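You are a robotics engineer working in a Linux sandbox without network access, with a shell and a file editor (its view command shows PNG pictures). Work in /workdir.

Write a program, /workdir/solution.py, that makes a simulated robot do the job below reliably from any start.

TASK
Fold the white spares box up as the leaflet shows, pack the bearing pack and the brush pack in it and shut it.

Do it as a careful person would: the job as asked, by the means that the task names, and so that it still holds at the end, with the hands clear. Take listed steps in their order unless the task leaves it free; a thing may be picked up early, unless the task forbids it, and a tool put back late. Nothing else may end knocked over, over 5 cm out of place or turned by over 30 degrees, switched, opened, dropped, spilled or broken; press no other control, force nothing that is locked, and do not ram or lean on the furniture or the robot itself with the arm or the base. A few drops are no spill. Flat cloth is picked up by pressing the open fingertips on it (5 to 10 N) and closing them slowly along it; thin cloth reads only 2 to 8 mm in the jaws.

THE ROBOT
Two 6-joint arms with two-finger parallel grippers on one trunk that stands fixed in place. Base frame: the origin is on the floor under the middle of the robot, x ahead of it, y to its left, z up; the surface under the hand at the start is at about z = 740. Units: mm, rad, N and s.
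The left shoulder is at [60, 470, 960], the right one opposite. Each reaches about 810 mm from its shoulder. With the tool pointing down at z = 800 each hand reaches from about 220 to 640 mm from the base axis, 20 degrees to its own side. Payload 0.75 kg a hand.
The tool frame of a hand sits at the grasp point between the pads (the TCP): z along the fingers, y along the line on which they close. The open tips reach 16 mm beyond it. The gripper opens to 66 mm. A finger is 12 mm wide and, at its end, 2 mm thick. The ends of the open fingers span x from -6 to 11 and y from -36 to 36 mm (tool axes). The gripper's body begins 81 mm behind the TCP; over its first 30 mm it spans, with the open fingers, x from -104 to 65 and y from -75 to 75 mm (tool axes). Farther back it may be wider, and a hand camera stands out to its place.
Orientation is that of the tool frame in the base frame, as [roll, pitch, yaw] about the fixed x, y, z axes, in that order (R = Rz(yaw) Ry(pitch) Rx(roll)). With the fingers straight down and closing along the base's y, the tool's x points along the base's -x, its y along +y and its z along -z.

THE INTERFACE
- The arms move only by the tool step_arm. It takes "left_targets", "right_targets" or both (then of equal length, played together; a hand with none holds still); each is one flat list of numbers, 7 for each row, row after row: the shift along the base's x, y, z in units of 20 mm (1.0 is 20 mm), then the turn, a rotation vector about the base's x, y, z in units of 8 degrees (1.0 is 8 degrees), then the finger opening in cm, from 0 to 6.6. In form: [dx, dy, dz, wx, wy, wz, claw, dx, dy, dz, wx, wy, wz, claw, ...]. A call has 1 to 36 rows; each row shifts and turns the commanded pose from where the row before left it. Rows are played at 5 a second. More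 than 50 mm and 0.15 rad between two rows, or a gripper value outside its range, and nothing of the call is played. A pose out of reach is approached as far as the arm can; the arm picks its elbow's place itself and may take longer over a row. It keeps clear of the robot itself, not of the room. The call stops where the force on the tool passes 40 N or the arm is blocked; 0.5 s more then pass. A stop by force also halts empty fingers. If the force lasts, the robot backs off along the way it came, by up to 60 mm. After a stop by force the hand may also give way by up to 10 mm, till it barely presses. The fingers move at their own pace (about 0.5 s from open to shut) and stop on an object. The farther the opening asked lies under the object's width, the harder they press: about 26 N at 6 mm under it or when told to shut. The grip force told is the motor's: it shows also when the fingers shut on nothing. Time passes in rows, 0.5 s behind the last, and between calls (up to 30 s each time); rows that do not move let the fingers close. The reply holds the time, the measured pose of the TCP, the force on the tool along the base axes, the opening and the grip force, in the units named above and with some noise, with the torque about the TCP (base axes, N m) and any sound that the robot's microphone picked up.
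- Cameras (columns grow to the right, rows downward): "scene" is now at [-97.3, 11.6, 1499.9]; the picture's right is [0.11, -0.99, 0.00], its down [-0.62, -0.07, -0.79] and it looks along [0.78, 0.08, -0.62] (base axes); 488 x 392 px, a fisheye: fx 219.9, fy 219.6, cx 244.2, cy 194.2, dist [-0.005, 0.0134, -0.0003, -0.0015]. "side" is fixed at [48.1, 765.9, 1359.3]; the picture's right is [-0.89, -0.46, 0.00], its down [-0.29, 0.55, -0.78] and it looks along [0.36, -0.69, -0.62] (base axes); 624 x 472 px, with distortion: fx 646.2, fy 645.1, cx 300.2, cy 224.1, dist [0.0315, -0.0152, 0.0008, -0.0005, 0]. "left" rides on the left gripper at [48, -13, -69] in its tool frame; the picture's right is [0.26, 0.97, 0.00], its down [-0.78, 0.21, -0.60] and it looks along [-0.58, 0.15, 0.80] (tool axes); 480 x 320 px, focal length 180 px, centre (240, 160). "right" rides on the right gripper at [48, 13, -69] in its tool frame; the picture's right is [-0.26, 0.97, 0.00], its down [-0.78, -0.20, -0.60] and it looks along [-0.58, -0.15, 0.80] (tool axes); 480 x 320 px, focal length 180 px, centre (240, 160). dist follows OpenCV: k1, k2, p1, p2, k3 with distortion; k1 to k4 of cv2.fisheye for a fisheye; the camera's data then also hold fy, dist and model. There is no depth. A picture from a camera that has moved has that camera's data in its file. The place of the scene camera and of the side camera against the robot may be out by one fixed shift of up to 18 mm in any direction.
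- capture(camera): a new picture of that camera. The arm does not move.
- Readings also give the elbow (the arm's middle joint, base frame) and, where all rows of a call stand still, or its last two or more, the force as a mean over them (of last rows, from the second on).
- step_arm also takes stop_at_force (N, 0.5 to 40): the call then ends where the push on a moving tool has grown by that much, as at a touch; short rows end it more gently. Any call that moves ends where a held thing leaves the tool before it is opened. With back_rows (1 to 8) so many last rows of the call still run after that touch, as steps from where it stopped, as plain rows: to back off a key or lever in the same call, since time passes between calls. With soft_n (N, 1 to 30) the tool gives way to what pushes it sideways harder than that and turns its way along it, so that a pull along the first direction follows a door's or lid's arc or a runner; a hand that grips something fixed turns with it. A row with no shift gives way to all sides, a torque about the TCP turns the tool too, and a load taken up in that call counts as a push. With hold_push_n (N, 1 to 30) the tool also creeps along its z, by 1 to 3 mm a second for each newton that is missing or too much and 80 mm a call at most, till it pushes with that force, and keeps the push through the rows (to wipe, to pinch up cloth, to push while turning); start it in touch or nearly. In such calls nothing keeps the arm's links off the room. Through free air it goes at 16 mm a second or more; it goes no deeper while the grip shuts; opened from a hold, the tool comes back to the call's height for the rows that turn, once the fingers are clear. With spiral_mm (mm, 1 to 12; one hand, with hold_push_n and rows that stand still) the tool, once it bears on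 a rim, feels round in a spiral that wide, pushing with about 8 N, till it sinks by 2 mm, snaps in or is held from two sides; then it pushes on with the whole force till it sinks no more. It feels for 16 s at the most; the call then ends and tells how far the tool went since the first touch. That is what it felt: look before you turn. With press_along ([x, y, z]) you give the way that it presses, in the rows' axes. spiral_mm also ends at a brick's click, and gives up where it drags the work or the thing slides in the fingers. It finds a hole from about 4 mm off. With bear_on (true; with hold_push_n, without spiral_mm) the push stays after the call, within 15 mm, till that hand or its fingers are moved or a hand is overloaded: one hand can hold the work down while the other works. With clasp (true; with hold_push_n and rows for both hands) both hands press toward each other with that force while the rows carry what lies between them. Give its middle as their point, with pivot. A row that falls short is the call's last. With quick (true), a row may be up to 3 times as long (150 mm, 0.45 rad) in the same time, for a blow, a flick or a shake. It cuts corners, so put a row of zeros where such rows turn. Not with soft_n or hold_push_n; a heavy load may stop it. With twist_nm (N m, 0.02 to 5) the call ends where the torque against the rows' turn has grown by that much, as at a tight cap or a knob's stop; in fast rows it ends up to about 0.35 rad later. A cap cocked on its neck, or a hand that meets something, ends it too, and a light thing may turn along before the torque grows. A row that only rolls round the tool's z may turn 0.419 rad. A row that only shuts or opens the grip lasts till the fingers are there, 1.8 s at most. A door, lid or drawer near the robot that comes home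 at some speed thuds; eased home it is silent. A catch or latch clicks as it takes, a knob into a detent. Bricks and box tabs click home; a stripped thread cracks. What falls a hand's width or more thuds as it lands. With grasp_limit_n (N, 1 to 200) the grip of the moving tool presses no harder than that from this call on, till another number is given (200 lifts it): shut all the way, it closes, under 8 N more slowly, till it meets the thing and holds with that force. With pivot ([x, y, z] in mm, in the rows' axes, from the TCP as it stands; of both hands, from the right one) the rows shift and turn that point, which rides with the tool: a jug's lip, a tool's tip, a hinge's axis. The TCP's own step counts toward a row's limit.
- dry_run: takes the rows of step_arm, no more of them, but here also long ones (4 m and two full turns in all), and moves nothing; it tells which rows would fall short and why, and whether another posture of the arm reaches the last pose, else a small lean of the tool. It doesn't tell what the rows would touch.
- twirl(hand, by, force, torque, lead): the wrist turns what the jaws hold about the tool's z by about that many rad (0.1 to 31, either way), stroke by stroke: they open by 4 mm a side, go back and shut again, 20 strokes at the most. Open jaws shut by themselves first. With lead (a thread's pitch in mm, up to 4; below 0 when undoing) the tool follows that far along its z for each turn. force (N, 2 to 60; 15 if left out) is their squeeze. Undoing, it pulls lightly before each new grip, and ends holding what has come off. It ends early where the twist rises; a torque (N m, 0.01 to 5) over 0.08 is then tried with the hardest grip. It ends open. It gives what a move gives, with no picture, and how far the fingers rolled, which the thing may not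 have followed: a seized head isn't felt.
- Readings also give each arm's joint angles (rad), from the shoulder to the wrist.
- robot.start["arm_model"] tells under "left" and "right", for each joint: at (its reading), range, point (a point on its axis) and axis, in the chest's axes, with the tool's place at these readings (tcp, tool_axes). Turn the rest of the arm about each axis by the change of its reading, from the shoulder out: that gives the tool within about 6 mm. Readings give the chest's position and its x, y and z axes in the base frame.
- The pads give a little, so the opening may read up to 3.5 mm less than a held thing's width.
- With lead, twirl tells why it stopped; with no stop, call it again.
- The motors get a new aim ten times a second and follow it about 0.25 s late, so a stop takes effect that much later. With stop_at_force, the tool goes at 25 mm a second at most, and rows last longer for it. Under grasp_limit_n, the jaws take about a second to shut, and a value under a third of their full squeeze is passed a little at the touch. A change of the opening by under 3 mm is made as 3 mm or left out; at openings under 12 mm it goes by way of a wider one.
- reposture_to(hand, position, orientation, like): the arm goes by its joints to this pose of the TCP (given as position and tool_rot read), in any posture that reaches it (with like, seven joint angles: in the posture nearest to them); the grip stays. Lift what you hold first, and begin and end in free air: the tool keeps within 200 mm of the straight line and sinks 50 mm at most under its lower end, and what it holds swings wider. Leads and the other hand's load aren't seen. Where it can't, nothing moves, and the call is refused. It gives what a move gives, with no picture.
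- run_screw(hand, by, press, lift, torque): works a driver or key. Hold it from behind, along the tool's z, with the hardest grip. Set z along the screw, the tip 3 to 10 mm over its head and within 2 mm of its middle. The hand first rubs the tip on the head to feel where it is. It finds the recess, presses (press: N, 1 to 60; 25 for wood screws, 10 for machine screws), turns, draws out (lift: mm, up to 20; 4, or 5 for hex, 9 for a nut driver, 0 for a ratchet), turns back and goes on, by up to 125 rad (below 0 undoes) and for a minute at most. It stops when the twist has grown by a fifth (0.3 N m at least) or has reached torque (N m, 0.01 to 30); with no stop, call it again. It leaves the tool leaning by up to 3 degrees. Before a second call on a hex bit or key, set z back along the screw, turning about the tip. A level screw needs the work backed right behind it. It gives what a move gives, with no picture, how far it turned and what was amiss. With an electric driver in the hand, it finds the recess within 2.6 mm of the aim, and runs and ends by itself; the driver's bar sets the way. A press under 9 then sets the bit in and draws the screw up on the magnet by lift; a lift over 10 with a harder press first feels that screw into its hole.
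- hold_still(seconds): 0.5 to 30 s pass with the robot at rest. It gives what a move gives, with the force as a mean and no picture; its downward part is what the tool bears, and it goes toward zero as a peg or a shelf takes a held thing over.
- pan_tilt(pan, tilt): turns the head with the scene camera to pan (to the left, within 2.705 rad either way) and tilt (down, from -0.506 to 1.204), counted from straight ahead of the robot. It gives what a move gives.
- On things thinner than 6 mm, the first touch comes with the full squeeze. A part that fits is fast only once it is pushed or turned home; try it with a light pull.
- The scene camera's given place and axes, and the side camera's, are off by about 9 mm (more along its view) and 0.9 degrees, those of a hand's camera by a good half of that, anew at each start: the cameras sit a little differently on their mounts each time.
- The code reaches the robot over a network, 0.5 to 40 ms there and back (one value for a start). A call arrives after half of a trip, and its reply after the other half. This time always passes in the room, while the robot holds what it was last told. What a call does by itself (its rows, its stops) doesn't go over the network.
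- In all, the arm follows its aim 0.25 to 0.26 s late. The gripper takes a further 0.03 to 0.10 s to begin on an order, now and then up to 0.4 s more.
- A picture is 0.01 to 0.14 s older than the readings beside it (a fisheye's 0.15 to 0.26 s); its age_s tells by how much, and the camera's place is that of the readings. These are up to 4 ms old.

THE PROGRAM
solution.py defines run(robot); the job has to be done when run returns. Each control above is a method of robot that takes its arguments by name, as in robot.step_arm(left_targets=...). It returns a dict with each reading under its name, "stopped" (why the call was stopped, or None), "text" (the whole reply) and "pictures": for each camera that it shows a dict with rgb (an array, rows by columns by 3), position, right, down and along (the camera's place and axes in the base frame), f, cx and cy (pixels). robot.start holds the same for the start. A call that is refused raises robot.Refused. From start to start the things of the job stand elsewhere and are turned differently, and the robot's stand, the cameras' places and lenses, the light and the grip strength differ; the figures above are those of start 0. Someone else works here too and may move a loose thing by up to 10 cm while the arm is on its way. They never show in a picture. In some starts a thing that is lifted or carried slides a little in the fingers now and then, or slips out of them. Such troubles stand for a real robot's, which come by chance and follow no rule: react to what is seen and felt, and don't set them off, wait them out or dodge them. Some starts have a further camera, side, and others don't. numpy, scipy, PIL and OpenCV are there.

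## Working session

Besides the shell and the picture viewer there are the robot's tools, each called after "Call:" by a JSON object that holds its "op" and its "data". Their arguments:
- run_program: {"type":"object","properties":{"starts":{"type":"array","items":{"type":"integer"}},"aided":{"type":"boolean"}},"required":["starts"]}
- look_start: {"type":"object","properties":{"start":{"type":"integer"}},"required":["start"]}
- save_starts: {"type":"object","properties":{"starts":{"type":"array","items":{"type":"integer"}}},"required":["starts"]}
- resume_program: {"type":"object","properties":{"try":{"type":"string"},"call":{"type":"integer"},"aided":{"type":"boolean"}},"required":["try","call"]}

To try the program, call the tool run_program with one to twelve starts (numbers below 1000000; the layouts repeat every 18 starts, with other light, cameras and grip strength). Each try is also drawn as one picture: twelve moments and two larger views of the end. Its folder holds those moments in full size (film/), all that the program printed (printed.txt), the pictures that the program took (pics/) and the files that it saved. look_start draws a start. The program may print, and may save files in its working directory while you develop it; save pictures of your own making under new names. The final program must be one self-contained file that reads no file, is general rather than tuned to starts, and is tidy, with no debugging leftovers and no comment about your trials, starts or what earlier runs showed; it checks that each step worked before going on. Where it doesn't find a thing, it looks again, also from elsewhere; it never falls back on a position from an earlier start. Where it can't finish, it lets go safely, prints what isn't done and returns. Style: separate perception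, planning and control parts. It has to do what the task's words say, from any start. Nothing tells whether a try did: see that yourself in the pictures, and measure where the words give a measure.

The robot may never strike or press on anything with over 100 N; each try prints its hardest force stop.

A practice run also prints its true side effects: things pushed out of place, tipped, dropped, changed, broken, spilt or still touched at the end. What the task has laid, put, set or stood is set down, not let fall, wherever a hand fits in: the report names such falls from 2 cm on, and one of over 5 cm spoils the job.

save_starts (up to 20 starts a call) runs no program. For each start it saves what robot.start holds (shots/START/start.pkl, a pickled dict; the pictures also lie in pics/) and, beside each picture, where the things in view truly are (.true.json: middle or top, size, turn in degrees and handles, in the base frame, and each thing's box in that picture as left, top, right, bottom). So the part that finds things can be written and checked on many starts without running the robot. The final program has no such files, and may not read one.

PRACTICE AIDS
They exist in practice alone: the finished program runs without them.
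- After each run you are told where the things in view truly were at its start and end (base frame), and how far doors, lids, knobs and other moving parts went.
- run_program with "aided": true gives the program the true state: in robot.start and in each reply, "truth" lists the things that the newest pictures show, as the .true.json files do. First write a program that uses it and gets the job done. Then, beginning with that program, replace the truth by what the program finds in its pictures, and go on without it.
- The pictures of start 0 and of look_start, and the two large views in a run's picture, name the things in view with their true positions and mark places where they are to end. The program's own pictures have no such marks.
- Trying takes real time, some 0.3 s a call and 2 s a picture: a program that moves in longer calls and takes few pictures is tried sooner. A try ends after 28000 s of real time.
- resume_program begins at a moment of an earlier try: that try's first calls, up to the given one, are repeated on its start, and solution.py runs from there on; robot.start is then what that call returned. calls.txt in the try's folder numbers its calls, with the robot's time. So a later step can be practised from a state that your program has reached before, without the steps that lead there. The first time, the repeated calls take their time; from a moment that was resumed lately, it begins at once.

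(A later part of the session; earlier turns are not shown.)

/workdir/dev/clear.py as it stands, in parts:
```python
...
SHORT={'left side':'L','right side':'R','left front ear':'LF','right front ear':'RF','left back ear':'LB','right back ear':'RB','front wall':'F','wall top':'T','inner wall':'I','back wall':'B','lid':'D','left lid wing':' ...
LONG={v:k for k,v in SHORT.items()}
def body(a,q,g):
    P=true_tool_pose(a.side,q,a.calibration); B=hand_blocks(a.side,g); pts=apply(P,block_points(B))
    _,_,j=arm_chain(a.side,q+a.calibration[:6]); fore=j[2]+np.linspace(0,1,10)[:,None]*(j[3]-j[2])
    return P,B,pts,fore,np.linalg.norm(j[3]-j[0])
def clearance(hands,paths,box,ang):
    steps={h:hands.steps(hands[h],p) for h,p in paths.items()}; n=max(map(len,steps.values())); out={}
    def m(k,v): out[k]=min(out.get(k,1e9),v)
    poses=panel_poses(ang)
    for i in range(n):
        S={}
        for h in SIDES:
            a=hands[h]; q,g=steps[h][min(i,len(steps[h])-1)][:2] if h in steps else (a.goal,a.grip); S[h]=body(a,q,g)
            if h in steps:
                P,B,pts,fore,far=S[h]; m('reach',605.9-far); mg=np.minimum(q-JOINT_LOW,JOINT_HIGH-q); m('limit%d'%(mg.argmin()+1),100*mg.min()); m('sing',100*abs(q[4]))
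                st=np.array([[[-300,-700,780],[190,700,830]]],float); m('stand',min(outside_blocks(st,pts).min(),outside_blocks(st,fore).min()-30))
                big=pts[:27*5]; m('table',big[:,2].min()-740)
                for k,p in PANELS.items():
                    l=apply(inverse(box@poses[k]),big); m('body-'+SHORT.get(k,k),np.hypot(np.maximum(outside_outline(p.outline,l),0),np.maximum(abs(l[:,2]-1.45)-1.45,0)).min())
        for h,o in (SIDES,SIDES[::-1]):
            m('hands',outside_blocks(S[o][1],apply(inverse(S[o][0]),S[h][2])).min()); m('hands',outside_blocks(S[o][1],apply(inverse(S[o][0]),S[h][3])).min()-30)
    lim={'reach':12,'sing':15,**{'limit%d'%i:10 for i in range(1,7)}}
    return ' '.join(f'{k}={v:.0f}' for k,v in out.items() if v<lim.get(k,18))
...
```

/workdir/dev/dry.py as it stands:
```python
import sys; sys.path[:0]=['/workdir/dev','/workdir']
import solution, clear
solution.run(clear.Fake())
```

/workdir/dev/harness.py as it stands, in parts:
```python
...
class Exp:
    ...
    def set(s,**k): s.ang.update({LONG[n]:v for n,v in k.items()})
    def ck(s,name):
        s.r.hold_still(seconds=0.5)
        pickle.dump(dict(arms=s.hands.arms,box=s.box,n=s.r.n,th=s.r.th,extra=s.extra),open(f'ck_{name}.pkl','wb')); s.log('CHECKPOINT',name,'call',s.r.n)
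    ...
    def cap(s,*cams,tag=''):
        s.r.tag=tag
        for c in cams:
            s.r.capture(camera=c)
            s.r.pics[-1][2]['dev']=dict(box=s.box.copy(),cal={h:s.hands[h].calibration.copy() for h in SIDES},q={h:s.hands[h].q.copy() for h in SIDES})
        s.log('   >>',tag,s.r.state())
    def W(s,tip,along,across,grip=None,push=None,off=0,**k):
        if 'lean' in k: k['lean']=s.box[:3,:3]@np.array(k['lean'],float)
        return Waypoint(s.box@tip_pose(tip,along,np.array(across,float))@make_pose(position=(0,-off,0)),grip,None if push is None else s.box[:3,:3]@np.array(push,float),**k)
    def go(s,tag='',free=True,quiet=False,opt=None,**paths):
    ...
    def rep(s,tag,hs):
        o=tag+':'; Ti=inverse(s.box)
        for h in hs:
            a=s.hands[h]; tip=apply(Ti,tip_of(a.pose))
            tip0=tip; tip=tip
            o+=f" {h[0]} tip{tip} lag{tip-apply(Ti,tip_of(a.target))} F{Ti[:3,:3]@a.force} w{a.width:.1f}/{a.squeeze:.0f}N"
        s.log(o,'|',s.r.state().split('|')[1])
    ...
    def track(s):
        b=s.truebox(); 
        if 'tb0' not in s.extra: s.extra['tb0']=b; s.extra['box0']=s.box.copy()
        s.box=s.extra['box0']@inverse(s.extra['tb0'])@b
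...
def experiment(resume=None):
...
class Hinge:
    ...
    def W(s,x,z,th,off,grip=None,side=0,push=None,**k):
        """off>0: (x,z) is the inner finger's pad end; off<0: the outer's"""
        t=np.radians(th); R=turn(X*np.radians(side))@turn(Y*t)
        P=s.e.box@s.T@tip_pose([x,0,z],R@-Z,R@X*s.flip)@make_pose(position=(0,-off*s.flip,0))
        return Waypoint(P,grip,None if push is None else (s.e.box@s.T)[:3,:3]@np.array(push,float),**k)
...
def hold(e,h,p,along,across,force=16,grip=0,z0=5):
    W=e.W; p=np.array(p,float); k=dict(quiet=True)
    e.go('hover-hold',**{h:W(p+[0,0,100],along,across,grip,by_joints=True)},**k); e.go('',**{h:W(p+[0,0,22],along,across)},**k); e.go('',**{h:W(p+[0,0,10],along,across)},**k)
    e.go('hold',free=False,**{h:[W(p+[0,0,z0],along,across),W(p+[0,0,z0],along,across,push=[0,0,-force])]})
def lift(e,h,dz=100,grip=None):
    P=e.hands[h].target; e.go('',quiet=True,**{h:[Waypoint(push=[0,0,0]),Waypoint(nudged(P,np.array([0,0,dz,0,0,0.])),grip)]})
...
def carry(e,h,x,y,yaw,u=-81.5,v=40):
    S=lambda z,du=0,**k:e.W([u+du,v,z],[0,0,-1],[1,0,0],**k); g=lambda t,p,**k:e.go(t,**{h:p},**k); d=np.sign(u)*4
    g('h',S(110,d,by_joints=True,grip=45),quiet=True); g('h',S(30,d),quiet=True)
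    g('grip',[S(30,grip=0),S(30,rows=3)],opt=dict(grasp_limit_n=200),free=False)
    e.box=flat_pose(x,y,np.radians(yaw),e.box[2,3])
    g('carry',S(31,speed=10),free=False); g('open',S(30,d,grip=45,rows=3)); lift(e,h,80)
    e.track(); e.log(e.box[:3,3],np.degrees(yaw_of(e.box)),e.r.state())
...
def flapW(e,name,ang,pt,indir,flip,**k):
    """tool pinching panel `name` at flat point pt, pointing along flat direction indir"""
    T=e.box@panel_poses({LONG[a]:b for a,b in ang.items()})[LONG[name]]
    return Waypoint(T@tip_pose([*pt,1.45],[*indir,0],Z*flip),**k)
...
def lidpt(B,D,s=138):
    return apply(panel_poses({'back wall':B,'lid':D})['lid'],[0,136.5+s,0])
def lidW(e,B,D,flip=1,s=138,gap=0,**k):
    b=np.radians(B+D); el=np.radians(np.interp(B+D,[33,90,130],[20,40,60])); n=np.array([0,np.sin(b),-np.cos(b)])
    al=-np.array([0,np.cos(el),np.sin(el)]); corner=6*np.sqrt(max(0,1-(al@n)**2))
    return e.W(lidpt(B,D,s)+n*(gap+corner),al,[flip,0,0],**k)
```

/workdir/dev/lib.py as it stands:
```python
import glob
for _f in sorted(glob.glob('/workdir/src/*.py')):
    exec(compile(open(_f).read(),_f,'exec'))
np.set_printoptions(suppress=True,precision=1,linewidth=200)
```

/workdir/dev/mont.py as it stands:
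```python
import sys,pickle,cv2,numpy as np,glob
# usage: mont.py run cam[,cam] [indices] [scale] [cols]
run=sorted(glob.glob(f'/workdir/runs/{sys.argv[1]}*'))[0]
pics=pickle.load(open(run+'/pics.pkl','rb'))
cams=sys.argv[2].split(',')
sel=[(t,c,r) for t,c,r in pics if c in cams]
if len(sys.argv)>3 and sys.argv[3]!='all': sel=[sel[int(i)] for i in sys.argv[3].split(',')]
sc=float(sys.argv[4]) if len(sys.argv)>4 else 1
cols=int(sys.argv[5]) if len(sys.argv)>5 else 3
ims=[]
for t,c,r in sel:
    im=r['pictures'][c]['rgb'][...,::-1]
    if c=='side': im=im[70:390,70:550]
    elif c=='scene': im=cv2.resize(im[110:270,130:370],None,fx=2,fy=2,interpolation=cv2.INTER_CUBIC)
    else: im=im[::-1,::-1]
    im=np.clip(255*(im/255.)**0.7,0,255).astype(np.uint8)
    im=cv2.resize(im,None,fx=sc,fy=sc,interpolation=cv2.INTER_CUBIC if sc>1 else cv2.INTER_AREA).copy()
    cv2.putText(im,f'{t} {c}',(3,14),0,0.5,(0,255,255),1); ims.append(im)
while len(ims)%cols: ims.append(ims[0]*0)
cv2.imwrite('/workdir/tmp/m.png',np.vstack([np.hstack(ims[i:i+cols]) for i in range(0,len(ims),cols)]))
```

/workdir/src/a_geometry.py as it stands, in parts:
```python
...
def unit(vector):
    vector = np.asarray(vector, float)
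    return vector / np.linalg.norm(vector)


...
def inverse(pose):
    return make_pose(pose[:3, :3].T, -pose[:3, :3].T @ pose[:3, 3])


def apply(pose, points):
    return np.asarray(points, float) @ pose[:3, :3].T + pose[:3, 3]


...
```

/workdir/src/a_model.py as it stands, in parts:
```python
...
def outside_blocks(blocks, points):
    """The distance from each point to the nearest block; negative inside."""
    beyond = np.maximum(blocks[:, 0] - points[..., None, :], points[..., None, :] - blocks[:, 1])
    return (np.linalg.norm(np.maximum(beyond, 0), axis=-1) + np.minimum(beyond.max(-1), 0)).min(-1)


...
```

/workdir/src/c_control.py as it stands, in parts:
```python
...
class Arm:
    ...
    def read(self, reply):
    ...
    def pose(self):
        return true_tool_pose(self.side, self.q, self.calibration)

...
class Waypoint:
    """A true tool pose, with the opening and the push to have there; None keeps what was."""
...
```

```bash
cd /workdir && cat runs/031_start7/log.txt | sed -E 's/ (LF|RF|L|R|F|T|I)=(8[6-9]|9[0-3])//g' | cut -c1-220; python3 dev/mont.py 031 side,right all 0.7 3
```

```text
#334 down: r tip[ -91.9 -244.5    7.1] lag[-0.8 -0.1 -0.4] F[1.2 1.3 2.4] w65.5/0N |  LB=72 LW=95 RB=89 K=99 RW=96
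#335 grip: r tip[ -92.6 -244.5    5.9] lag[-1.5 -0.1 -1.5] F[0.1 0.4 4.3] w47.3/33N |  LB=72 LW=95 RB=89 K=99 RW=96
#336 up: r tip[ -89.2 -244.    96.5] lag[1.9 0.5 1. ] F[-0.8 -0.7 -4. ] w47.3/33N |  LB=72 LW=95 RB=89 K=99 RW=96
#338 in: r tip[  0.  -19.   29.7] lag[ 0.   0.  -0.3] F[ 2.6  0.9 -0.4] w47.3/33N |  LB=72 LW=95 RB=89 K=99 RW=96
#339 put: r tip[ -0.2 -19.2   9.2] lag[-0.2 -0.2  0.2] F[1.2 0.7 1.4] w47.3/33N |  LB=72 LW=95 RB=89 K=99 RW=96
#340 open: r tip[ -0.3 -19.2   8.8] lag[-0.3 -0.2 -0.2] F[1.5 1.4 0.7] w55.2/0N |  LB=72 LW=95 RB=89 K=99 RW=96
#345 down: r tip[  49.7 -248.4    8.6] lag[-0.2 -1.7  1.2] F[1.9 0.5 1. ] w66.1/0N |  LB=72 LW=95 RB=89 K=99 RW=96
#346 grip: r tip[  49.3 -248.5    7.4] lag[-0.6 -1.8 -0. ] F[-2.6 -1.   4.9] w40.9/33N |  LB=72 LW=95 RB=89 K=99 RW=96
#347 up: r tip[  50.9 -245.6   95.6] lag[1.  1.  0.1] F[-0.6 -0.5 -3.6] w40.9/33N |  LB=72 LW=95 RB=89 K=99 RW=96
#349 in: r tip[-0.3 38.8 32.4] lag[-0.3  1.8  2.4] F[1.9 1.  0.9] w40.9/33N |  LB=72 LW=95 RB=89 K=99 RW=96
#350 put: r tip[-0.8 38.2  9.6] lag[-0.8  1.2  0.6] F[1.7 0.7 5.3] w40.9/34N |  LB=72 LW=95 RB=89 K=99 RW=96
#351 open: r tip[-0.5 37.   8.5] lag[-0.5 -0.  -0.5] F[-0.3  0.3  1.1] w49.0/0N |  LB=72 LW=95 RB=89 K=99 RW=96
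#354    >> packed box [392.0, -130.0, 741.0] yaw 2.0 tilt 0 | LB=72 LW=95 RB=89 K=99 RW=96
#357 grip: r tip[ -0.7 -79.9  27.6] lag[-0.7 -1.7 -2.4] F[1.1 0.2 9.6] w8.4/33N |  LB=72 I=94 LW=95 RB=89 K=99 RW=96
#358 carry: r tip[  0.8 -79.   27.2] lag[ 0.8 -0.8 -2.8] F[-3.7 -7.2  0. ] w8.4/33N |  LB=72 I=94 LW=95 RB=89 K=99 RW=96
#359 open: r tip[  0.1 -77.3  27.7] lag[ 0.1  0.9 -2.3] F[-4.2 -4.6  0.4] w45.4/0N |  LB=72 I=94 T=85 LW=95 RB=89 K=99 RW=96
#360 [392.6  10.1 739.5] 0.3207975977807913 box [389.0, 8.0, 741.0] yaw 0.0 tilt 0 | LB=72 I=94 T=85 LW=95 RB=89 K=99 RW=96
#361 CHECKPOINT packed call 361
#362 h: r tip[  -0.1 -103.7  122.3] lag[-0.1  0.3  0.6] F[ 5.2  3.5 -2.5] w0.0/25N |  LB=72 I=94 T=85 LW=95 RB=89 K=99 RW=96
#363 h: r tip[  0.4 -74.8  76.1] lag[ 0.4 -0.8 -0.6] F[-3.  -3.2  2. ] w0.0/26N |  LB=72 I=94 T=85 LW=95 RB=89 K=99 RW=96
#364 h: r tip[  0.4 -73.8  66. ] lag[ 0.4  0.2 -0.7] F[-3.  -3.6  1.6] w0.0/26N |  LB=72 I=94 T=85 LW=95 RB=89 K=99 RW=96
#365 hold: r tip[ -0.7 -72.5  59.1] lag[-0.7  1.5 -2.6] F[-1.8  0.   9.5] w0.0/26N |  LB=72 I=94 T=85 LW=95 RB=89 K=99 RW=96
#366 h: l tip[ -0.  283.1 102.5] lag[-0.   0.2 -0.7] F[-4.4  2.7  1.1] w36.1/0N |  LB=72 I=94 T=85 LW=95 RB=89 K=99 RW=96
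#367 h: l tip[  0.  287.6  22.9] lag[ 0.  -0.8 -0.5] F[ 1.5 -0.8  1.6] w36.1/0N |  LB=72 I=94 T=85 LW=95 RB=89 K=99 RW=96
#368 grip: l tip[ -0.  288.7  21.9] lag[-0.   0.2 -1.5] F[ 2.  -1.9  8.9] w1.7/33N |  LB=72 I=94 T=85 LW=95 RB=89 K=95 RW=96
#369 raise: l tip[  0.8 213.5 163. ] lag[ 0.8  1.2 -0.3] F[-4.6  6.8 -0.8] w1.7/33N |  LB=72 I=94 T=85 LW=95 B=11 D=38 RB=89 K=86 RW=96
#371 lower: l tip[  0.1 243.2 132.7] lag[0.1 0.1 0.1] F[ 5.3 -6.3 -2.1] w1.7/33N |  LB=73 I=94 T=85 LW=95 B=11 D=27 RB=89 K=88 RW=96
#372 open: l tip[  0.9 248.5 127.7] lag[0.9 0.8 0.9] F[ 6.1 -5.6 -1.9] w49.6/0N |  LB=73 I=94 T=85 LW=95 B=11 D=11 RB=89 K=88 RW=96
#373 off: l tip[  1.7 223.2 163.4] lag[ 1.7  1.4 -0.3] F[-5.1  4.5 -0.2] w49.6/0N |  LB=73 I=94 T=85 LW=95 B=11 D=11 RB=89 K=88 RW=96
#374 CHECKPOINT raised call 374
#375 behind: l tip[ -0.2 309.5 190.9] lag[-0.2 -0.5  0.9] F[ 5.6 -0.1  0.2] w0.0/24N |  LB=73 I=94 T=85 LW=95 D=11 RB=89 K=88 RW=96
#376 behind: l tip[ -2.1 317.1  69.7] lag[-2.1 -0.6  0.9] F[ 1.6 -0.   2.3] w0.0/24N |  LB=73 I=94 T=85 LW=95 D=11 RB=89 K=88 RW=96
#377 under: l tip[  0.8 271.4  50.2] lag[ 0.8  2.5 -0.8] F[-4.3  5.2  4.8] w0.0/24N |  LB=73 I=94 T=85 LW=95 D=12 RB=89 K=133 RW=96
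#378 B: l tip[  1.6 181.4 167.1] lag[ 1.6 -0.2  0.7] F[ 0.7  0.3 -2.8] w0.0/24N |  LB=73 I=94 T=85 LW=95 D=16 RB=89 K=100 RW=96
#379 B: l tip[  0.3  67.1 192.9] lag[ 0.3 -0.3 -0.8] F[-4.5  3.9  0.4] w0.0/24N |  LB=73 I=94 T=85 LW=95 D=16 RB=89 K=100 RW=96
#380 CHECKPOINT up call 380
#381 D: l tip[  0.4  -6.1 164.4] lag[ 0.4 -1.7  0. ] F[-4.9  4.8 -0.3] w0.0/24N |  LB=73 I=94 T=85 LW=94 D=16 RB=89 K=100 RW=96
#382 D: l tip[  1.1 -37.6 127.5] lag[ 1.1 -0.5  0.9] F[-5.1  5.9  0.4] w0.0/24N |  LB=73 I=94 T=85 LW=94 D=16 RB=89 K=100 RW=96
#383 D: l tip[  0.1 -47.6 112. ] lag[ 0.1 -2.1  1.9] F[-5.2  5.3  0.1] w0.0/24N |  LB=73 I=94 T=85 LW=94 D=16 RB=89 K=100 RW=96
#384 D: l tip[  1.3 -51.8 100. ] lag[ 1.3 -1.6  2.8] F[-4.6  5.   0.4] w0.0/24N |  LB=73 I=94 T=85 LW=94 D=16 RB=89 K=100 RW=96
#384    CLEAR D hands=17
#385 D: l tip[  1.2 -56.2  85.7] lag[ 1.2 -2.5  2. ] F[-5.6  5.8  1.6] w0.0/24N |  LB=73 I=94 T=85 LW=94 D=16 RB=89 K=100 RW=96
#387    >> in box [390.0, 4.0, 741.0] yaw 0.0 tilt 0 | LB=73 I=94 T=85 LW=94 D=16 RB=89 K=100 RW=96
#387    CLEAR off hands=17
#388 off: r tip[  -0.5 -120.4   92.2] lag[-0.5  3.6  0.5] F[ 5.   2.8 -3.3] w0.0/26N |  LB=73 I=94 T=85 LW=94 D=15 RB=89 K=99 RW=96
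#389 shut: l tip[ -1.5 -54.6  46.6] lag[ -1.5   1.8 -14.2] F[-0.8  1.7  2.1] w0.0/24N |  LB=73 I=94 T=85 LW=94 D=15 RB=89 K=99 RW=96
#390 held: l tip[ -1.5 -54.6  46.6] lag[ -1.5   1.8 -14.2] F[-0.8  1.7  2.1] w0.0/24N |  LB=73 I=94 T=85 LW=94 D=15 RB=89 K=99 RW=96
#394    >> end box [389.0, -1.0, 741.0] yaw 0.0 tilt 0 | LB=73 I=94 T=85 LW=94 D=15 RB=89 K=99 RW=96
#396    >> end2 box [389.0, -1.0, 741.0] yaw 0.0 tilt 0 | LB=73 I=94 T=85 LW=94 D=15 RB=89 K=99 RW=96
```

View /workdir/tmp/m.png

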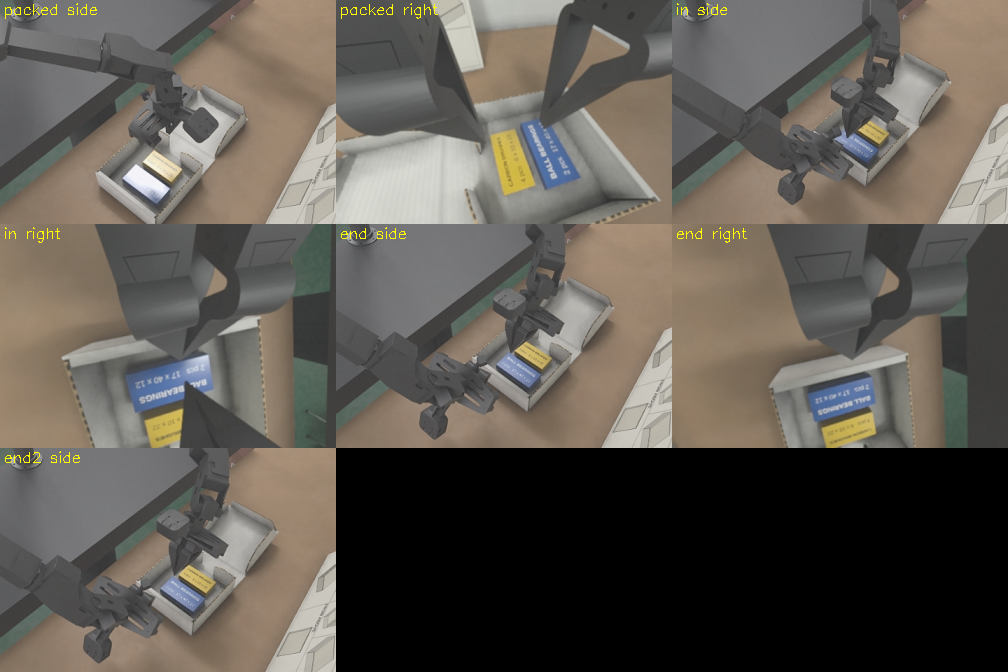

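```bash
cd /workdir && cat > solution.py <<'EOF'
import sys; sys.path.insert(0,'/workdir/dev')
from harness import *
@experiment(('031','packed'))
def run(e):
    L=lambda t,p,free=False,**k:e.go(t,free=free,left=p,**k); G=lambda t,p,free=False,**k:e.go(t,free=free,right=p,**k)
    S=lambda z,**k:e.W([0,-78.2,z],[0,0,-1],[0,1,0],**k)
    G('h',S(30,grip=45),True); G('grip',[S(30,grip=0),S(30,rows=3)],opt=dict(grasp_limit_n=200)); G('press',S(30,push=[0,0,-10],rows=2))
    al=unit([0,1,-1]); p=np.array([0,-73,57.5+4.2+4]); R=lambda d,**k:e.W(p+d,al,[1,0,0],**k)
    def P(B,up=0,pull=0,**k):
        b=np.radians(B); r=np.array([0,np.cos(b),np.sin(b)]); w=flapW(e,'K',{'B':B,'K':97},(0,290+22+up),(0,-1),1,**k); w.pose[:3,3]+=e.box[:3,:3]@r*pull; return w
    L('h',P(0,80,grip=36,by_joints=True),True); L('h',P(0),True); L('grip',[P(0,grip=0),P(0,rows=3)],opt=dict(grasp_limit_n=200))
    for b0,b1 in ((0,20),(20,40),(40,52)): L('raise',[P(b,pull=4) for b in np.linspace(b0,b1,5)[1:]])
    e.set(B=52); e.r.hold_still(seconds=5); L('lower',[P(b,pull=2) for b in (46,40,34)]); L('open',P(32,grip=50,rows=3)); e.set(B=30); L('off',P(32,45),True); e.ck('raised')
    L('behind',e.W([0,310,190],[0,-1,-1.5],[1,0,0],0,by_joints=True),True); L('behind',lidW(e,20,0,1,s=190,gap=10,by_joints=True),True); L('under',lidW(e,20,0,1,gap=10),True)
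    for b0,b1 in ((25,55),(55,90)): e.set(B=b1); L('B',[lidW(e,b,8,1,speed=15) for b in np.linspace(b0,b1,5)])
    L('D',[lidW(e,90,d,1,speed=10) for d in (15,22)]); e.set(D=22)
    G('open',[S(30,push=[0,0,0]),S(30,grip=30,rows=2)]); G('up',[S(70),e.W([0,-110,85],al,[0,1,0])],True); G('h',R([0,-30,20],grip=0,by_joints=True),True); G('h',R([0,0,0]),True)
    e.ck('up')
    for d0,d1 in ((25,40),(45,60),(62,68),(70,74),(76,80)): e.set(D=d1); L('D',[lidW(e,90,d,1,speed=10) for d in np.linspace(d0,d1,3)])
    e.cap('side','right',tag='in'); G('off',[R([0,-50,30])],True)
    L('shut',[lidW(e,90,85,1,speed=6),lidW(e,90,90,1,speed=6,push=[0,0,-8]),Waypoint(rows=3)]); e.r.hold_still(seconds=8); e.rep('held',['left'])
    lift(e,'left',60); e.r.hold_still(seconds=5); e.cap('side','right',tag='end'); e.r.hold_still(seconds=20); e.cap('side',tag='end2')
EOF
python3 dev/dry.py
```

```text
   CLEAR raise limit5=6
   CLEAR lower body-K=12
   CLEAR open body-K=6
   CLEAR up body-K=1
   CLEAR D hands=14
held: l tip[  0.  -56.4  60.8] lag[0. 0. 0.] F[ 0.6 -1.2  0.3] w0.0/0N |  LF=90 LB=72 I=94 L=90 T=85 F=90 LW=95 RF=90 RB=89 R=89 K=99 RW=96
```

```bash
cd /workdir && sed -i "s/for d in (15,22)\]); e.set(D=22)/for d in (12,)]); e.set(D=12)/; s/S(70),e.W(\[0,-110,85\]/S(64),e.W([0,-110,85]/; s/((25,40),(45,60)/((15,40),(45,60)/" solution.py && python3 dev/dry.py
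```

```text
   CLEAR raise limit5=6
   CLEAR lower body-K=12
   CLEAR open body-K=6
   CLEAR up body-K=10
   CLEAR D hands=14
held: l tip[  0.  -56.4  60.8] lag[0. 0. 0.] F[ 0.6 -1.2  0.3] w0.0/0N |  LF=90 LB=72 I=94 L=90 T=85 F=90 LW=95 RF=90 RB=89 R=89 K=99 RW=96
```

Call:
{"op": "resume_program", "data": {"try": "runs/031_start7", "call": 361, "aided": true}}

```text
start 7: the program ran to its end; ended at 810 s after 41 calls; force stops 0; side effects: none; picture: runs/032_start7/film.png
truly, at the start (base frame, mm): white spares box middle [476.0, 82.0, 741.0], turned 12.0 degrees; bearing pack middle [326.0, -228.0, 748.0], turned 3.0 degrees; white spares box inside top [475.0, 83.0, 743.0], turned 12.0 degrees; brush pack middle [459.0, -205.0, 748.0], turned 6.0 degrees; white spares box left front ear middle [392.0, -46.0, 741.0], turned to -0.0 degrees (shut 90.0, open 0.0); white spares box left back ear middle [346.0, 164.0, 741.0], turned to 0.0 degrees (shut 90.0, open 0.0); white spares box inner wall middle [512.0, -85.0, 741.0], turned to -0.0 degrees (shut 90.0, open 0.0); white spares box left side middle [369.0, 59.0, 741.0], turned to -0.0 degrees (shut 90.0, open 0.0); white spares box wall top middle [506.0, -55.0, 741.0], turned to -0.0 degrees (shut 90.0, open 0.0); white spares box front wall middle [499.0, -25.0, 741.0], turned to -0.0 degrees (shut 90.0, open 0.0); white spares box left lid wing middle [334.0, 273.0, 741.0], turned to 0.0 degrees (shut 90.0, open 0.0); white spares box back wall middle [453.0, 189.0, 741.0], turned to -0.0 degrees (shut 90.0, open 0.0); white spares box lid middle [430.0, 290.0, 741.0], turned to 0.0 degrees (shut 90.0, open 0.0); white spares box right front ear middle [605.0, 0.0, 741.0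], turned to -0.0 degrees (shut 90.0, open 0.0); white spares box right back ear middle [559.0, 210.0, 741.0], turned to 0.0 degrees (shut 90.0, open 0.0); white spares box right side middle [582.0, 105.0, 741.0], turned to -0.0 degrees (shut 90.0, open 0.0)
truly, at the end (base frame, mm): white spares box middle [390.0, 10.0, 741.0], turned 1.0 degrees; bearing pack middle [394.0, -9.0, 751.0], turned 1.0 degrees; white spares box inside top [390.0, 12.0, 743.0], turned 1.0 degrees; brush pack middle [392.0, 48.0, 751.0], turned 1.0 degrees; white spares box wall top middle [391.0, -69.0, 797.0], turned to 83.1 degrees (shut 90.0, open 0.0); white spares box front wall middle [391.0, -72.0, 769.0], turned to 89.5 degrees (shut 90.0, open 0.0); white spares box inner wall middle [391.0, -65.0, 770.0], turned to 96.1 degrees (shut 90.0, open 0.0); white spares box right side middle [472.0, 11.0, 769.0], turned to 89.0 degrees (shut 90.0, open 0.0); white spares box left side middle [308.0, 9.0, 769.0], turned to 88.9 degrees (shut 90.0, open 0.0); white spares box right back ear middle [442.0, 89.0, 770.0], turned to 88.9 degrees (shut 90.0, open 0.0); white spares box left back ear middle [336.0, 96.0, 770.0], turned to 74.4 degrees (shut 90.0, open 0.0); white spares box back wall middle [389.0, 119.0, 741.0], turned to 0.0 degrees (shut 90.0, open 0.0); white spares box right lid wing middle [463.0, 216.0, 787.0], turned to 96.2 degrees (shut 90.0, open 0.0); white spares box left lid wing middle [313.0, 215.0, 787.0], turned to 94.6 degrees (shut 90.0, open 0.0); white spares box lid middle [388.0, 219.0, 766.0], turned to 18.5 degrees (shut 90.0, open 0.0); white spares box lid flap middle [388.0, 281.0, 810.0], turned to 99.5 degrees (shut 90.0, open 0.0)
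truly, parts that move: white spares box left front ear turns from 90 (shut) to 0 (open) degrees: -0 at the start, -0 to -0 on the way, -0 at the end; white spares box left back ear turns from 90 (shut) to 0 (open) degrees: 0 at the start, 0 to 74.4 on the way, 74.4 at the end; white spares box inner wall turns from 90 (shut) to 0 (open) degrees: -0 at the start, -0 to 96.1 on the way, 96.1 at the end; white spares box left side turns from 90 (shut) to 0 (open) degrees: -0 at the start, -0 to 89.5 on the way, 88.9 at the end; white spares box wall top turns from 90 (shut) to 0 (open) degrees: -0 at the start, -0 to 86.6 on the way, 83.1 at the end; white spares box front wall turns from 90 (shut) to 0 (open) degrees: -0 at the start, -0 to 90.4 on the way, 89.5 at the end; white spares box left lid wing turns from 90 (shut) to 0 (open) degrees: 0 at the start, 0 to 94.6 on the way, 94.6 at the end; white spares box back wall turns from 90 (shut) to 0 (open) degrees: -0 at the start, -2.1 to 12.8 on the way, 0 at the end
```

```bash
cd /workdir && cat runs/032_start7/log.txt | sed -E 's/ (LF|RF|L|R|F)=(8[6-9]|9[0-3])//g' | cut -c1-220; python3 dev/mont.py 032 side,right all 0.7 3
```

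```text
#362 h: r tip[ -1.7 -78.8  29.7] lag[-1.7 -0.6 -0.3] F[1.  1.6 2.8] w45.4/0N |  LB=72 I=94 T=85 LW=95 RB=89 K=99 RW=96
#363 grip: r tip[ -1.8 -78.9  27.8] lag[-1.8 -0.7 -2.2] F[-4.4 -1.7  5. ] w8.4/33N |  LB=72 I=96 T=85 LW=95 RB=89 K=99 RW=96
#364 press: r tip[ -1.7 -78.8  27.7] lag[-1.7 -0.6 -2.3] F[-5.4 -5.5 16.5] w8.4/33N |  LB=72 I=96 T=85 LW=95 RB=89 K=99 RW=96
#365 h: l tip[  0.5 277.6 101.3] lag[ 0.5  0.  -1.4] F[-4.   3.6 -0.1] w36.1/0N |  LB=72 I=96 T=85 LW=95 RB=89 K=99 RW=96
#366 h: l tip[ -0.2 288.2  24. ] lag[-0.2  0.9  0.7] F[ 1.  -0.3  1.8] w36.1/0N |  LB=72 I=96 T=85 LW=95 RB=89 K=99 RW=96
#367 grip: l tip[ -0.1 288.2  23.1] lag[-0.1  0.9 -0.2] F[ 0.9 -0.4  7.9] w1.7/33N |  LB=72 I=96 T=85 LW=95 RB=89 K=97 RW=96
#368 raise: l tip[  0.1 269.3  92.6] lag[ 0.1 -1.9 -1.1] F[-4.4  0.8 -0.6] w1.7/33N |  LB=73 I=95 T=85 LW=95 B=11 D=11 RB=89 K=94 RW=96
#369 raise: l tip[ -2.  228.  150.2] lag[-2.  -0.2 -2.7] F[-3.8  3.7 -2.6] w1.7/33N |  LB=73 I=95 T=85 LW=95 B=12 D=31 RB=89 K=90 RW=96
#369    CLEAR raise limit5=6
#370 raise: l tip[ -0.6 194.5 178.8] lag[-0.6  1.  -1.4] F[-5.1  7.  -3.3] w1.7/33N |  LB=73 I=95 T=85 LW=95 B=12 D=43 RB=89 K=88 RW=96
#372 lower: l tip[  0.2 238.6 136.9] lag[ 0.2 -3.   1.2] F[ 4.3 -5.3 -2.4] w1.7/33N |  LB=74 I=96 T=85 LW=95 B=9 D=32 RB=89 K=89 RW=96
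#373 open: l tip[ -0.7 243.5 129. ] lag[-0.7 -1.  -0. ] F[ 5.2 -5.5 -0.7] w50.1/0N |  LB=74 I=96 T=85 LW=95 B=-2 D=13 RB=89 K=90 RW=96
#374 off: l tip[  0.3 217.1 164.4] lag[0.3 0.9 0.5] F[-4.3  6.3  0.3] w50.1/0N |  LB=74 I=96 T=85 LW=95 B=-2 D=13 RB=89 K=90 RW=96
#375 CHECKPOINT raised call 375
#376 behind: l tip[  0.3 308.  189.9] lag[ 0.3 -2.  -0.1] F[ 6.4 -0.9 -0.5] w0.0/26N |  LB=74 I=96 T=85 LW=95 B=-1 D=13 RB=89 K=90 RW=96
#377 behind: l tip[ -1.8 317.5  68.2] lag[-1.8 -0.2 -0.6] F[ 2.7 -0.5  1.2] w0.0/26N |  LB=74 I=96 T=85 LW=95 B=-1 D=13 RB=89 K=90 RW=96
#378 under: l tip[  0.3 273.4  50.1] lag[ 0.3  4.6 -0.9] F[-3.8  6.2  4.8] w0.0/26N |  LB=74 I=96 T=85 LW=95 D=12 RB=89 K=141 RW=96
#379 B: l tip[  1.5 178.1 167.5] lag[ 1.5 -3.4  1.1] F[-0.1  0.4 -3.6] w0.0/26N |  LB=74 I=96 T=85 LW=95 D=19 RB=89 K=100 RW=96
#380 B: l tip[  1.9  64.2 193.1] lag[ 1.9 -3.1 -0.6] F[-5.   2.6 -0.1] w0.0/25N |  LB=74 I=96 T=85 LW=95 D=19 RB=89 K=100 RW=96
#381 D: l tip[  2.8  55.3 191. ] lag[ 2.8 -2.4 -1.3] F[-4.2  2.6 -0.7] w0.0/25N |  LB=74 I=96 T=85 LW=95 D=19 RB=89 K=100 RW=96
#382 open: r tip[ -0.8 -78.4  26.1] lag[-0.8 -0.2 -3.9] F[-0.3  0.2  0.4] w30.5/0N |  LB=74 I=96 T=83 LW=95 D=18 RB=89 K=100 RW=96
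#383 up: r tip[   1.3 -109.6   85.1] lag[1.3 0.4 0.1] F[ 4.   2.3 -3.3] w30.5/0N |  LB=74 I=96 T=83 LW=95 D=18 RB=89 K=100 RW=96
#384 h: r tip[   0.9 -102.6   82.4] lag[ 0.9  0.4 -3.3] F[-3.8 -2.4  1.4] w0.0/26N |  LB=74 I=96 T=83 LW=95 D=18 RB=89 K=100 RW=96
#385 h: r tip[ -1.4 -74.1  66.3] lag[-1.4 -1.1  0.6] F[-3.4 -3.6  2. ] w0.0/26N |  LB=74 I=96 T=83 LW=95 D=18 RB=89 K=100 RW=96
#386 CHECKPOINT up call 386
#387 D: l tip[  0.   -6.8 164.7] lag[ 0.  -2.4  0.4] F[-4.8  5.6 -1.1] w0.0/26N |  LB=74 I=96 T=83 LW=95 D=18 RB=89 K=100 RW=96
#388 D: l tip[  0.6 -39.9 128.3] lag[ 0.6 -2.7  1.7] F[-4.5  6.2  0.7] w0.0/26N |  LB=74 I=96 T=83 LW=95 D=18 RB=89 K=100 RW=96
#389 D: l tip[  1.1 -48.  111.5] lag[ 1.1 -2.5  1.4] F[-5.8  5.4  1.4] w0.0/26N |  LB=74 I=96 T=83 LW=95 D=18 RB=89 K=100 RW=96
#390 D: l tip[  0.9 -53.1  98.7] lag[ 0.9 -2.8  1.5] F[-5.5  6.4  1.2] w0.0/26N |  LB=74 I=96 T=83 LW=95 D=18 RB=89 K=100 RW=96
#390    CLEAR D hands=14
#391 D: l tip[  0.9 -56.1  86.2] lag[ 0.9 -2.4  2.4] F[-3.9  5.4  1.3] w0.0/26N |  LB=74 I=96 T=83 LW=95 D=18 RB=89 K=100 RW=96
#393    >> in box [390.0, 10.0, 741.0] yaw 1.0 tilt 0 | LB=74 I=96 T=83 LW=95 D=18 RB=89 K=100 RW=96
#394 off: r tip[   0.6 -120.    98.8] lag[0.6 3.  3.1] F[ 4.1  1.9 -2.4] w0.0/26N |  LB=74 I=96 T=83 LW=95 D=18 RB=89 K=100 RW=96
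#395 shut: l tip[ -1.1 -54.4  48.1] lag[ -1.1   2.  -12.7] F[-2.3  1.8  1.6] w0.0/26N |  LB=74 I=96 T=83 LW=95 D=18 RB=89 K=100 RW=96
#396 held: l tip[ -1.1 -54.4  48.1] lag[ -1.1   2.  -12.7] F[-2.3  1.8  1.6] w0.0/26N |  LB=74 I=96 T=83 LW=95 D=18 RB=89 K=100 RW=96
#400    >> end box [390.0, 10.0, 741.0] yaw 1.0 tilt 0 | LB=74 I=96 T=83 LW=95 D=18 RB=89 K=100 RW=96
#402    >> end2 box [390.0, 10.0, 741.0] yaw 1.0 tilt 0 | LB=74 I=96 T=83 LW=95 D=18 RB=89 K=100 RW=96
```

View /workdir/tmp/m.png

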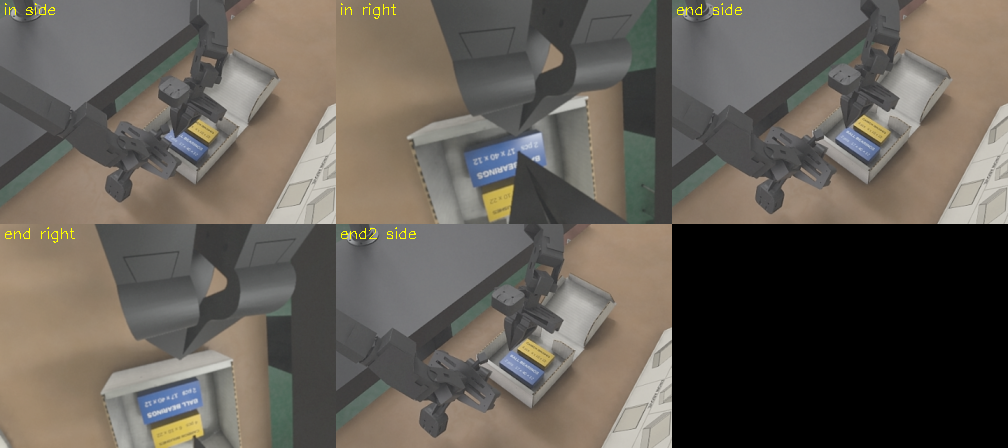

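```bash
cd /workdir && cat >> dev/harness.py <<'EOF'
def lidW(e,B,D,flip=1,s=138,gap=0,**k):
    b=np.radians(B+D); el=np.radians(np.interp(B+D,[33,90,130],[22,40,50])); n=np.array([0,np.sin(b),-np.cos(b)])
    al=-np.array([0,np.cos(el),np.sin(el)]); corner=6*np.sqrt(max(0,1-(al@n)**2))
    return e.W(lidpt(B,D,s)+n*(gap+corner),al,[flip,0,0],**k)
EOF
cat > solution.py <<'EOF'
import sys; sys.path.insert(0,'/workdir/dev')
from harness import *
@experiment(('030','wings'))
def run(e):
    L=lambda t,p,free=False,**k:e.go(t,free=free,left=p,**k); G=lambda t,p,free=False,**k:e.go(t,free=free,right=p,**k)
    e.track(); carry(e,'right',385,-70,0,v=0)
    hold(e,'right',(0,62,0),[0,0.6,-1],[1,0,0]); e.ck('held')
    def P(B,up=0,pull=0,**k):
        b=np.radians(B); r=np.array([0,np.cos(b),np.sin(b)]); w=flapW(e,'K',{'B':B,'K':97},(0,290+22+up),(0,-1),1,**k); w.pose[:3,3]+=e.box[:3,:3]@r*pull; return w
    L('h',P(0,80,grip=36,by_joints=True),True); L('h',P(0),True); L('grip',[P(0,grip=0),P(0,rows=3)],opt=dict(grasp_limit_n=200))
    for b0,b1 in ((0,20),(20,40)): L('raise',[P(b,pull=4) for b in np.linspace(b0,b1,5)[1:]])
    e.set(B=40); e.r.hold_still(seconds=6); L('lower',[P(b,pull=2) for b in (34,27)]); e.set(B=24); L('open',P(25,grip=50,rows=3));  L('off',P(25,45),True); e.ck('raised')
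    L('behind',e.W([0,320,170],[0,-1,-1.5],[1,0,0],0,by_joints=True),True); L('behind',lidW(e,15,0,1,s=190,gap=0,by_joints=True),True); L('under',lidW(e,17,0,1,gap=0),True)
    for b0,b1 in ((25,55),(55,90)): e.set(B=b1); L('B',[lidW(e,b,8,1,speed=15) for b in np.linspace(b0,b1,5)])
    L('D',lidW(e,90,14)); e.r.hold_still(seconds=6); e.cap('side',tag='up'); e.set(B=54); L('rel',[lidW(e,b,0) for b in (80,65,50,45)]); e.ck('up')
EOF
python3 dev/dry.py
```

```text
[385.  -70.  739.5] 0.0 box [392.0, -130.0, 742.0] yaw 2.0 tilt 0 | LF=90 LB=72 I=93 L=90 T=86 F=90 LW=95 RF=90 RB=89 R=89 K=99 RW=96
   CLEAR  body-F=15 body-T=16
   CLEAR  body-F=14 body-T=13 body-I=13
   CLEAR hold body-F=14 body-T=11 body-I=10 body-L=15 body-LF=17 body-R=15 body-RF=16
   CLEAR lower body-K=16
   CLEAR rel body-K=12
```

Call:
{"op": "resume_program", "data": {"try": "runs/030_start7", "call": 329, "aided": true}}

```text
start 7: the program ran to its end; ended at 731 s after 31 calls; force stops 0; side effects: spares box is still touched; spares box front is still touched; picture: runs/033_start7/film.png
truly, at the start (base frame, mm): white spares box middle [476.0, 82.0, 741.0], turned 12.0 degrees; bearing pack middle [326.0, -228.0, 748.0], turned 3.0 degrees; white spares box inside top [475.0, 83.0, 743.0], turned 12.0 degrees; brush pack middle [459.0, -205.0, 748.0], turned 6.0 degrees; white spares box left front ear middle [392.0, -46.0, 741.0], turned to -0.0 degrees (shut 90.0, open 0.0); white spares box left back ear middle [346.0, 164.0, 741.0], turned to 0.0 degrees (shut 90.0, open 0.0); white spares box inner wall middle [512.0, -85.0, 741.0], turned to -0.0 degrees (shut 90.0, open 0.0); white spares box left side middle [369.0, 59.0, 741.0], turned to -0.0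 degrees (shut 90.0, open 0.0); white spares box wall top middle [506.0, -55.0, 741.0], turned to -0.0 degrees (shut 90.0, open 0.0); white spares box front wall middle [499.0, -25.0, 741.0], turned to -0.0 degrees (shut 90.0, open 0.0); white spares box left lid wing middle [334.0, 273.0, 741.0], turned to 0.0 degrees (shut 90.0, open 0.0); white spares box back wall middle [453.0, 189.0, 741.0], turned to -0.0 degrees (shut 90.0, open 0.0); white spares box lid middle [430.0, 290.0, 741.0], turned to 0.0 degrees (shut 90.0, open 0.0); white spares box right front ear middle [605.0, 0.0, 741.0], turned to -0.0 degrees (shut 90.0, open 0.0); white spares box right back ear middle [559.0, 210.0, 741.0], turned to 0.0 degrees (shut 90.0, open 0.0); white spares box right side middle [582.0, 105.0, 741.0], turned to -0.0 degrees (shut 90.0, open 0.0)
truly, at the end (base frame, mm): white spares box middle [384.0, -62.0, 741.0], turned 0.0 degrees; bearing pack middle [311.0, -375.0, 748.0], turned 0.0 degrees; white spares box inside top [384.0, -61.0, 743.0], turned 0.0 degrees; brush pack middle [452.0, -373.0, 748.0], turned 0.0 degrees; white spares box right back ear middle [437.0, 16.0, 769.0], turned to 88.9 degrees (shut 90.0, open 0.0); white spares box back wall middle [384.0, 47.0, 741.0], turned to 0.1 degrees (shut 90.0, open 0.0); white spares box left back ear middle [330.0, 24.0, 769.0], turned to 74.5 degrees (shut 90.0, open 0.0); white spares box lid flap middle [384.0, 212.0, 803.0], turned to 99.5 degrees (shut 90.0, open 0.0); white spares box left side middle [302.0, -62.0, 769.0], turned to 89.0 degrees (shut 90.0, open 0.0); white spares box right side middle [466.0, -62.0, 769.0], turned to 89.0 degrees (shut 90.0, open 0.0); white spares box lid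 middle [384.0, 148.0, 762.0], turned to 15.5 degrees (shut 90.0, open 0.0); white spares box left lid wing middle [309.0, 146.0, 783.0], turned to 94.5 degrees (shut 90.0, open 0.0); white spares box inner wall middle [384.0, -137.0, 770.0], turned to 94.0 degrees (shut 90.0, open 0.0); white spares box right lid wing middle [459.0, 145.0, 783.0], turned to 96.2 degrees (shut 90.0, open 0.0); white spares box front wall middle [384.0, -144.0, 769.0], turned to 90.4 degrees (shut 90.0, open 0.0); white spares box wall top middle [384.0, -140.0, 797.0], turned to 85.2 degrees (shut 90.0, open 0.0)
truly, parts that move: white spares box left front ear turns from 90 (shut) to 0 (open) degrees: -0 at the start, -0 to -0 on the way, -0 at the end; white spares box left back ear turns from 90 (shut) to 0 (open) degrees: 0 at the start, 0 to 74.5 on the way, 74.5 at the end; white spares box inner wall turns from 90 (shut) to 0 (open) degrees: -0 at the start, -0 to 94 on the way, 94 at the end; white spares box left side turns from 90 (shut) to 0 (open) degrees: -0 at the start, -0 to 89.6 on the way, 89 at the end; white spares box wall top turns from 90 (shut) to 0 (open) degrees: -0 at the start, -0 to 86.4 on the way, 85.2 at the end; white spares box front wall turns from 90 (shut) to 0 (open) degrees: -0 at the start, -0 to 90.4 on the way, 90.4 at the end; white spares box left lid wing turns from 90 (shut) to 0 (open) degrees: 0 at the start, 0 to 94.6 on the way, 94.5 at the end; white spares box back wall turns from 90 (shut) to 0 (open) degrees: -0 at the start, -0.3 to 12.9 on the way, 0.1 at the end
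```

```bash
cd /workdir && cat runs/033_start7/log.txt | sed -E 's/ (LF|RF|L|R|F)=(8[6-9]|9[0-3])//g' | cut -c1-220
```

```text
#332 grip: r tip[-82.2  -0.5  29. ] lag[-0.7 -0.5 -1. ] F[-3.7 -3.6 -0.1] w1.7/33N |  LB=72 I=93 T=86 LW=95 RB=89 K=99 RW=96
#333 carry: r tip[-81.5  -1.5  30.7] lag[ 0.  -1.5 -0.3] F[-3.1 -5.9  0.9] w1.7/33N |  LB=72 I=93 T=86 LW=95 RB=89 K=99 RW=96
#334 open: r tip[-84.2  -0.1  28.7] lag[ 1.3 -0.1 -1.3] F[ 3.2  5.1 -1.9] w44.8/0N |  LB=72 I=93 T=86 LW=95 RB=89 K=99 RW=96
#335 [384.3 -70.5 739.5] -0.03070584209256065 box [381.0, -72.0, 742.0] yaw 0.0 tilt 0 | LB=72 I=93 T=86 LW=95 RB=89 K=99 RW=96
#336    CLEAR  body-F=15 body-T=16
#337    CLEAR  body-F=14 body-T=13 body-I=13
#338    CLEAR hold body-F=15 body-T=10 body-I=9 body-L=15 body-LF=17 body-R=15 body-RF=16
#339 hold: r tip[ 1.8 61.2  4.5] lag[ 1.8 -0.8 -0.5] F[-6.1 -7.6 22.4] w0.0/26N |  LB=72 I=94 T=85 LW=95 RB=89 K=99 RW=96
#340 CHECKPOINT held call 340
#341 h: l tip[  0.7 277.9 102.7] lag[ 0.7  0.3 -0. ] F[-3.5  4.   0.8] w36.1/0N |  LB=72 I=94 T=85 LW=94 RB=89 K=99 RW=96
#342 h: l tip[ -1.6 287.3  24.6] lag[-1.6 -0.1  1.3] F[ 0.9 -0.8  2. ] w36.1/0N |  LB=72 I=94 T=85 LW=94 RB=89 K=99 RW=96
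#343 grip: l tip[ -1.2 292.7  23.9] lag[-1.2  5.4  0.6] F[-6.2  6.  15.9] w2.5/32N |  LB=72 I=94 T=85 LW=94 RB=89 K=104 RW=96
#344 raise: l tip[  0.4 275.8  92. ] lag[ 0.4  4.6 -1.7] F[-6.2  8.4  0.9] w2.0/33N |  LB=72 I=94 T=85 LW=94 B=10 D=13 RB=89 K=96 RW=96
#345 raise: l tip[ -0.2 227.3 148.9] lag[-0.2 -0.9 -4.1] F[-5.2  7.1 -5. ] w1.7/33N |  LB=73 I=94 T=85 LW=94 B=12 D=38 RB=89 K=85 RW=96
#347 lower: l tip[ -0.  257.5 115. ] lag[-0.   0.7 -0.2] F[ 3.2 -3.7 -0.5] w1.7/33N |  LB=74 I=94 T=85 LW=94 B=2 D=34 RB=89 K=88 RW=96
#348 open: l tip[  1.1 258.7 107.3] lag[ 1.1 -0.1 -0.9] F[ 5.6 -6.1 -1. ] w49.8/0N |  LB=74 I=94 T=85 LW=94 D=13 RB=89 K=89 RW=96
#349 off: l tip[ -0.  234.8 145.9] lag[-0.  -0.2 -0.4] F[-5.8  5.6  0.3] w49.8/0N |  LB=74 I=94 T=85 LW=94 D=13 RB=89 K=89 RW=96
#350 CHECKPOINT raised call 350
#351 behind: l tip[  1.2 320.2 169.5] lag[ 1.2  0.2 -0.5] F[ 5.5 -1.8 -0.2] w0.0/26N |  LB=74 I=94 T=85 LW=94 D=13 RB=89 K=89 RW=96
#352 behind: l tip[ -0.3 319.7  57.3] lag[-0.3 -0.3 -0.4] F[1.8 0.1 0.4] w0.0/26N |  LB=74 I=94 T=85 LW=94 D=13 RB=89 K=89 RW=96
#353 under: l tip[  1.5 271.1  50.7] lag[ 1.5  2.8 -0. ] F[-3.2  3.   4. ] w0.0/26N |  LB=74 I=94 T=85 LW=94 D=10 RB=89 K=144 RW=96
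#354 B: l tip[  0.6 181.9 167.4] lag[0.6 0.3 1. ] F[-0.1  0.5 -2.5] w0.0/26N |  LB=74 I=94 T=85 LW=94 D=16 RB=89 K=100 RW=96
#355 B: l tip[  1.4  66.6 192.9] lag[ 1.4 -0.5 -0.8] F[-4.6  3.9  0.1] w0.0/26N |  LB=74 I=94 T=85 LW=94 D=16 RB=89 K=100 RW=96
#356 D: l tip[ -1.3  51.5 191. ] lag[-1.3 -1.  -0.3] F[-5.5  5.1 -0.4] w0.0/26N |  LB=74 I=94 T=85 LW=94 D=16 RB=89 K=100 RW=96
#358    >> up box [384.0, -62.0, 741.0] yaw 0.0 tilt 0 | LB=74 I=94 T=85 LW=94 D=16 RB=89 K=100 RW=96
#359 rel: l tip[ -1.6 220.7 132.4] lag[-1.6 -2.4 -0.5] F[ 0.8 -0.9  2.8] w0.0/26N |  LB=74 I=94 T=85 LW=94 D=16 RB=89 K=100 RW=96
#360 CHECKPOINT up call 360
```

```bash
cd /workdir && python3 - <<'EOF'
s=open('dev/clear.py').read()
old=s[s.index("                for k,p in PANELS.items():"):s.index("        for h,o in (SIDES")]
new=old+"                for k in PANELS: m('body-'+SHORT.get(k,k),outside_blocks(B[:5],apply(inverse(P)@box@poses[k],RIM[k])).min())\n"
s=s.replace(old,new).replace("def body(","RIM={k:np.array([[*(a+(b-a)*t),1.45] for a,b in zip(p.outline,np.roll(p.outline,-1,0)) for t in np.linspace(0,1,8)]) for k,p in PANELS.items()}\ndef body(")
open('dev/clear.py','w').write(s)
EOF
sed -i "s/hold(e,'right',(0,62,0),\[0,0.6,-1\]/hold(e,'right',(0,15,0),[0,0.37,-1]/; s/P(b,pull=4)/P(b,pull=10)/; s/P(b,pull=2)/P(b,pull=5)/" solution.py; python3 dev/dry.py
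```

```text
[385.  -70.  739.5] 0.0 box [392.0, -130.0, 742.0] yaw 2.0 tilt 0 | LF=90 LB=72 I=93 L=90 T=86 F=90 LW=95 RF=90 RB=89 R=89 K=99 RW=96
   CLEAR lower body-K=18
   CLEAR rel body-K=12
```

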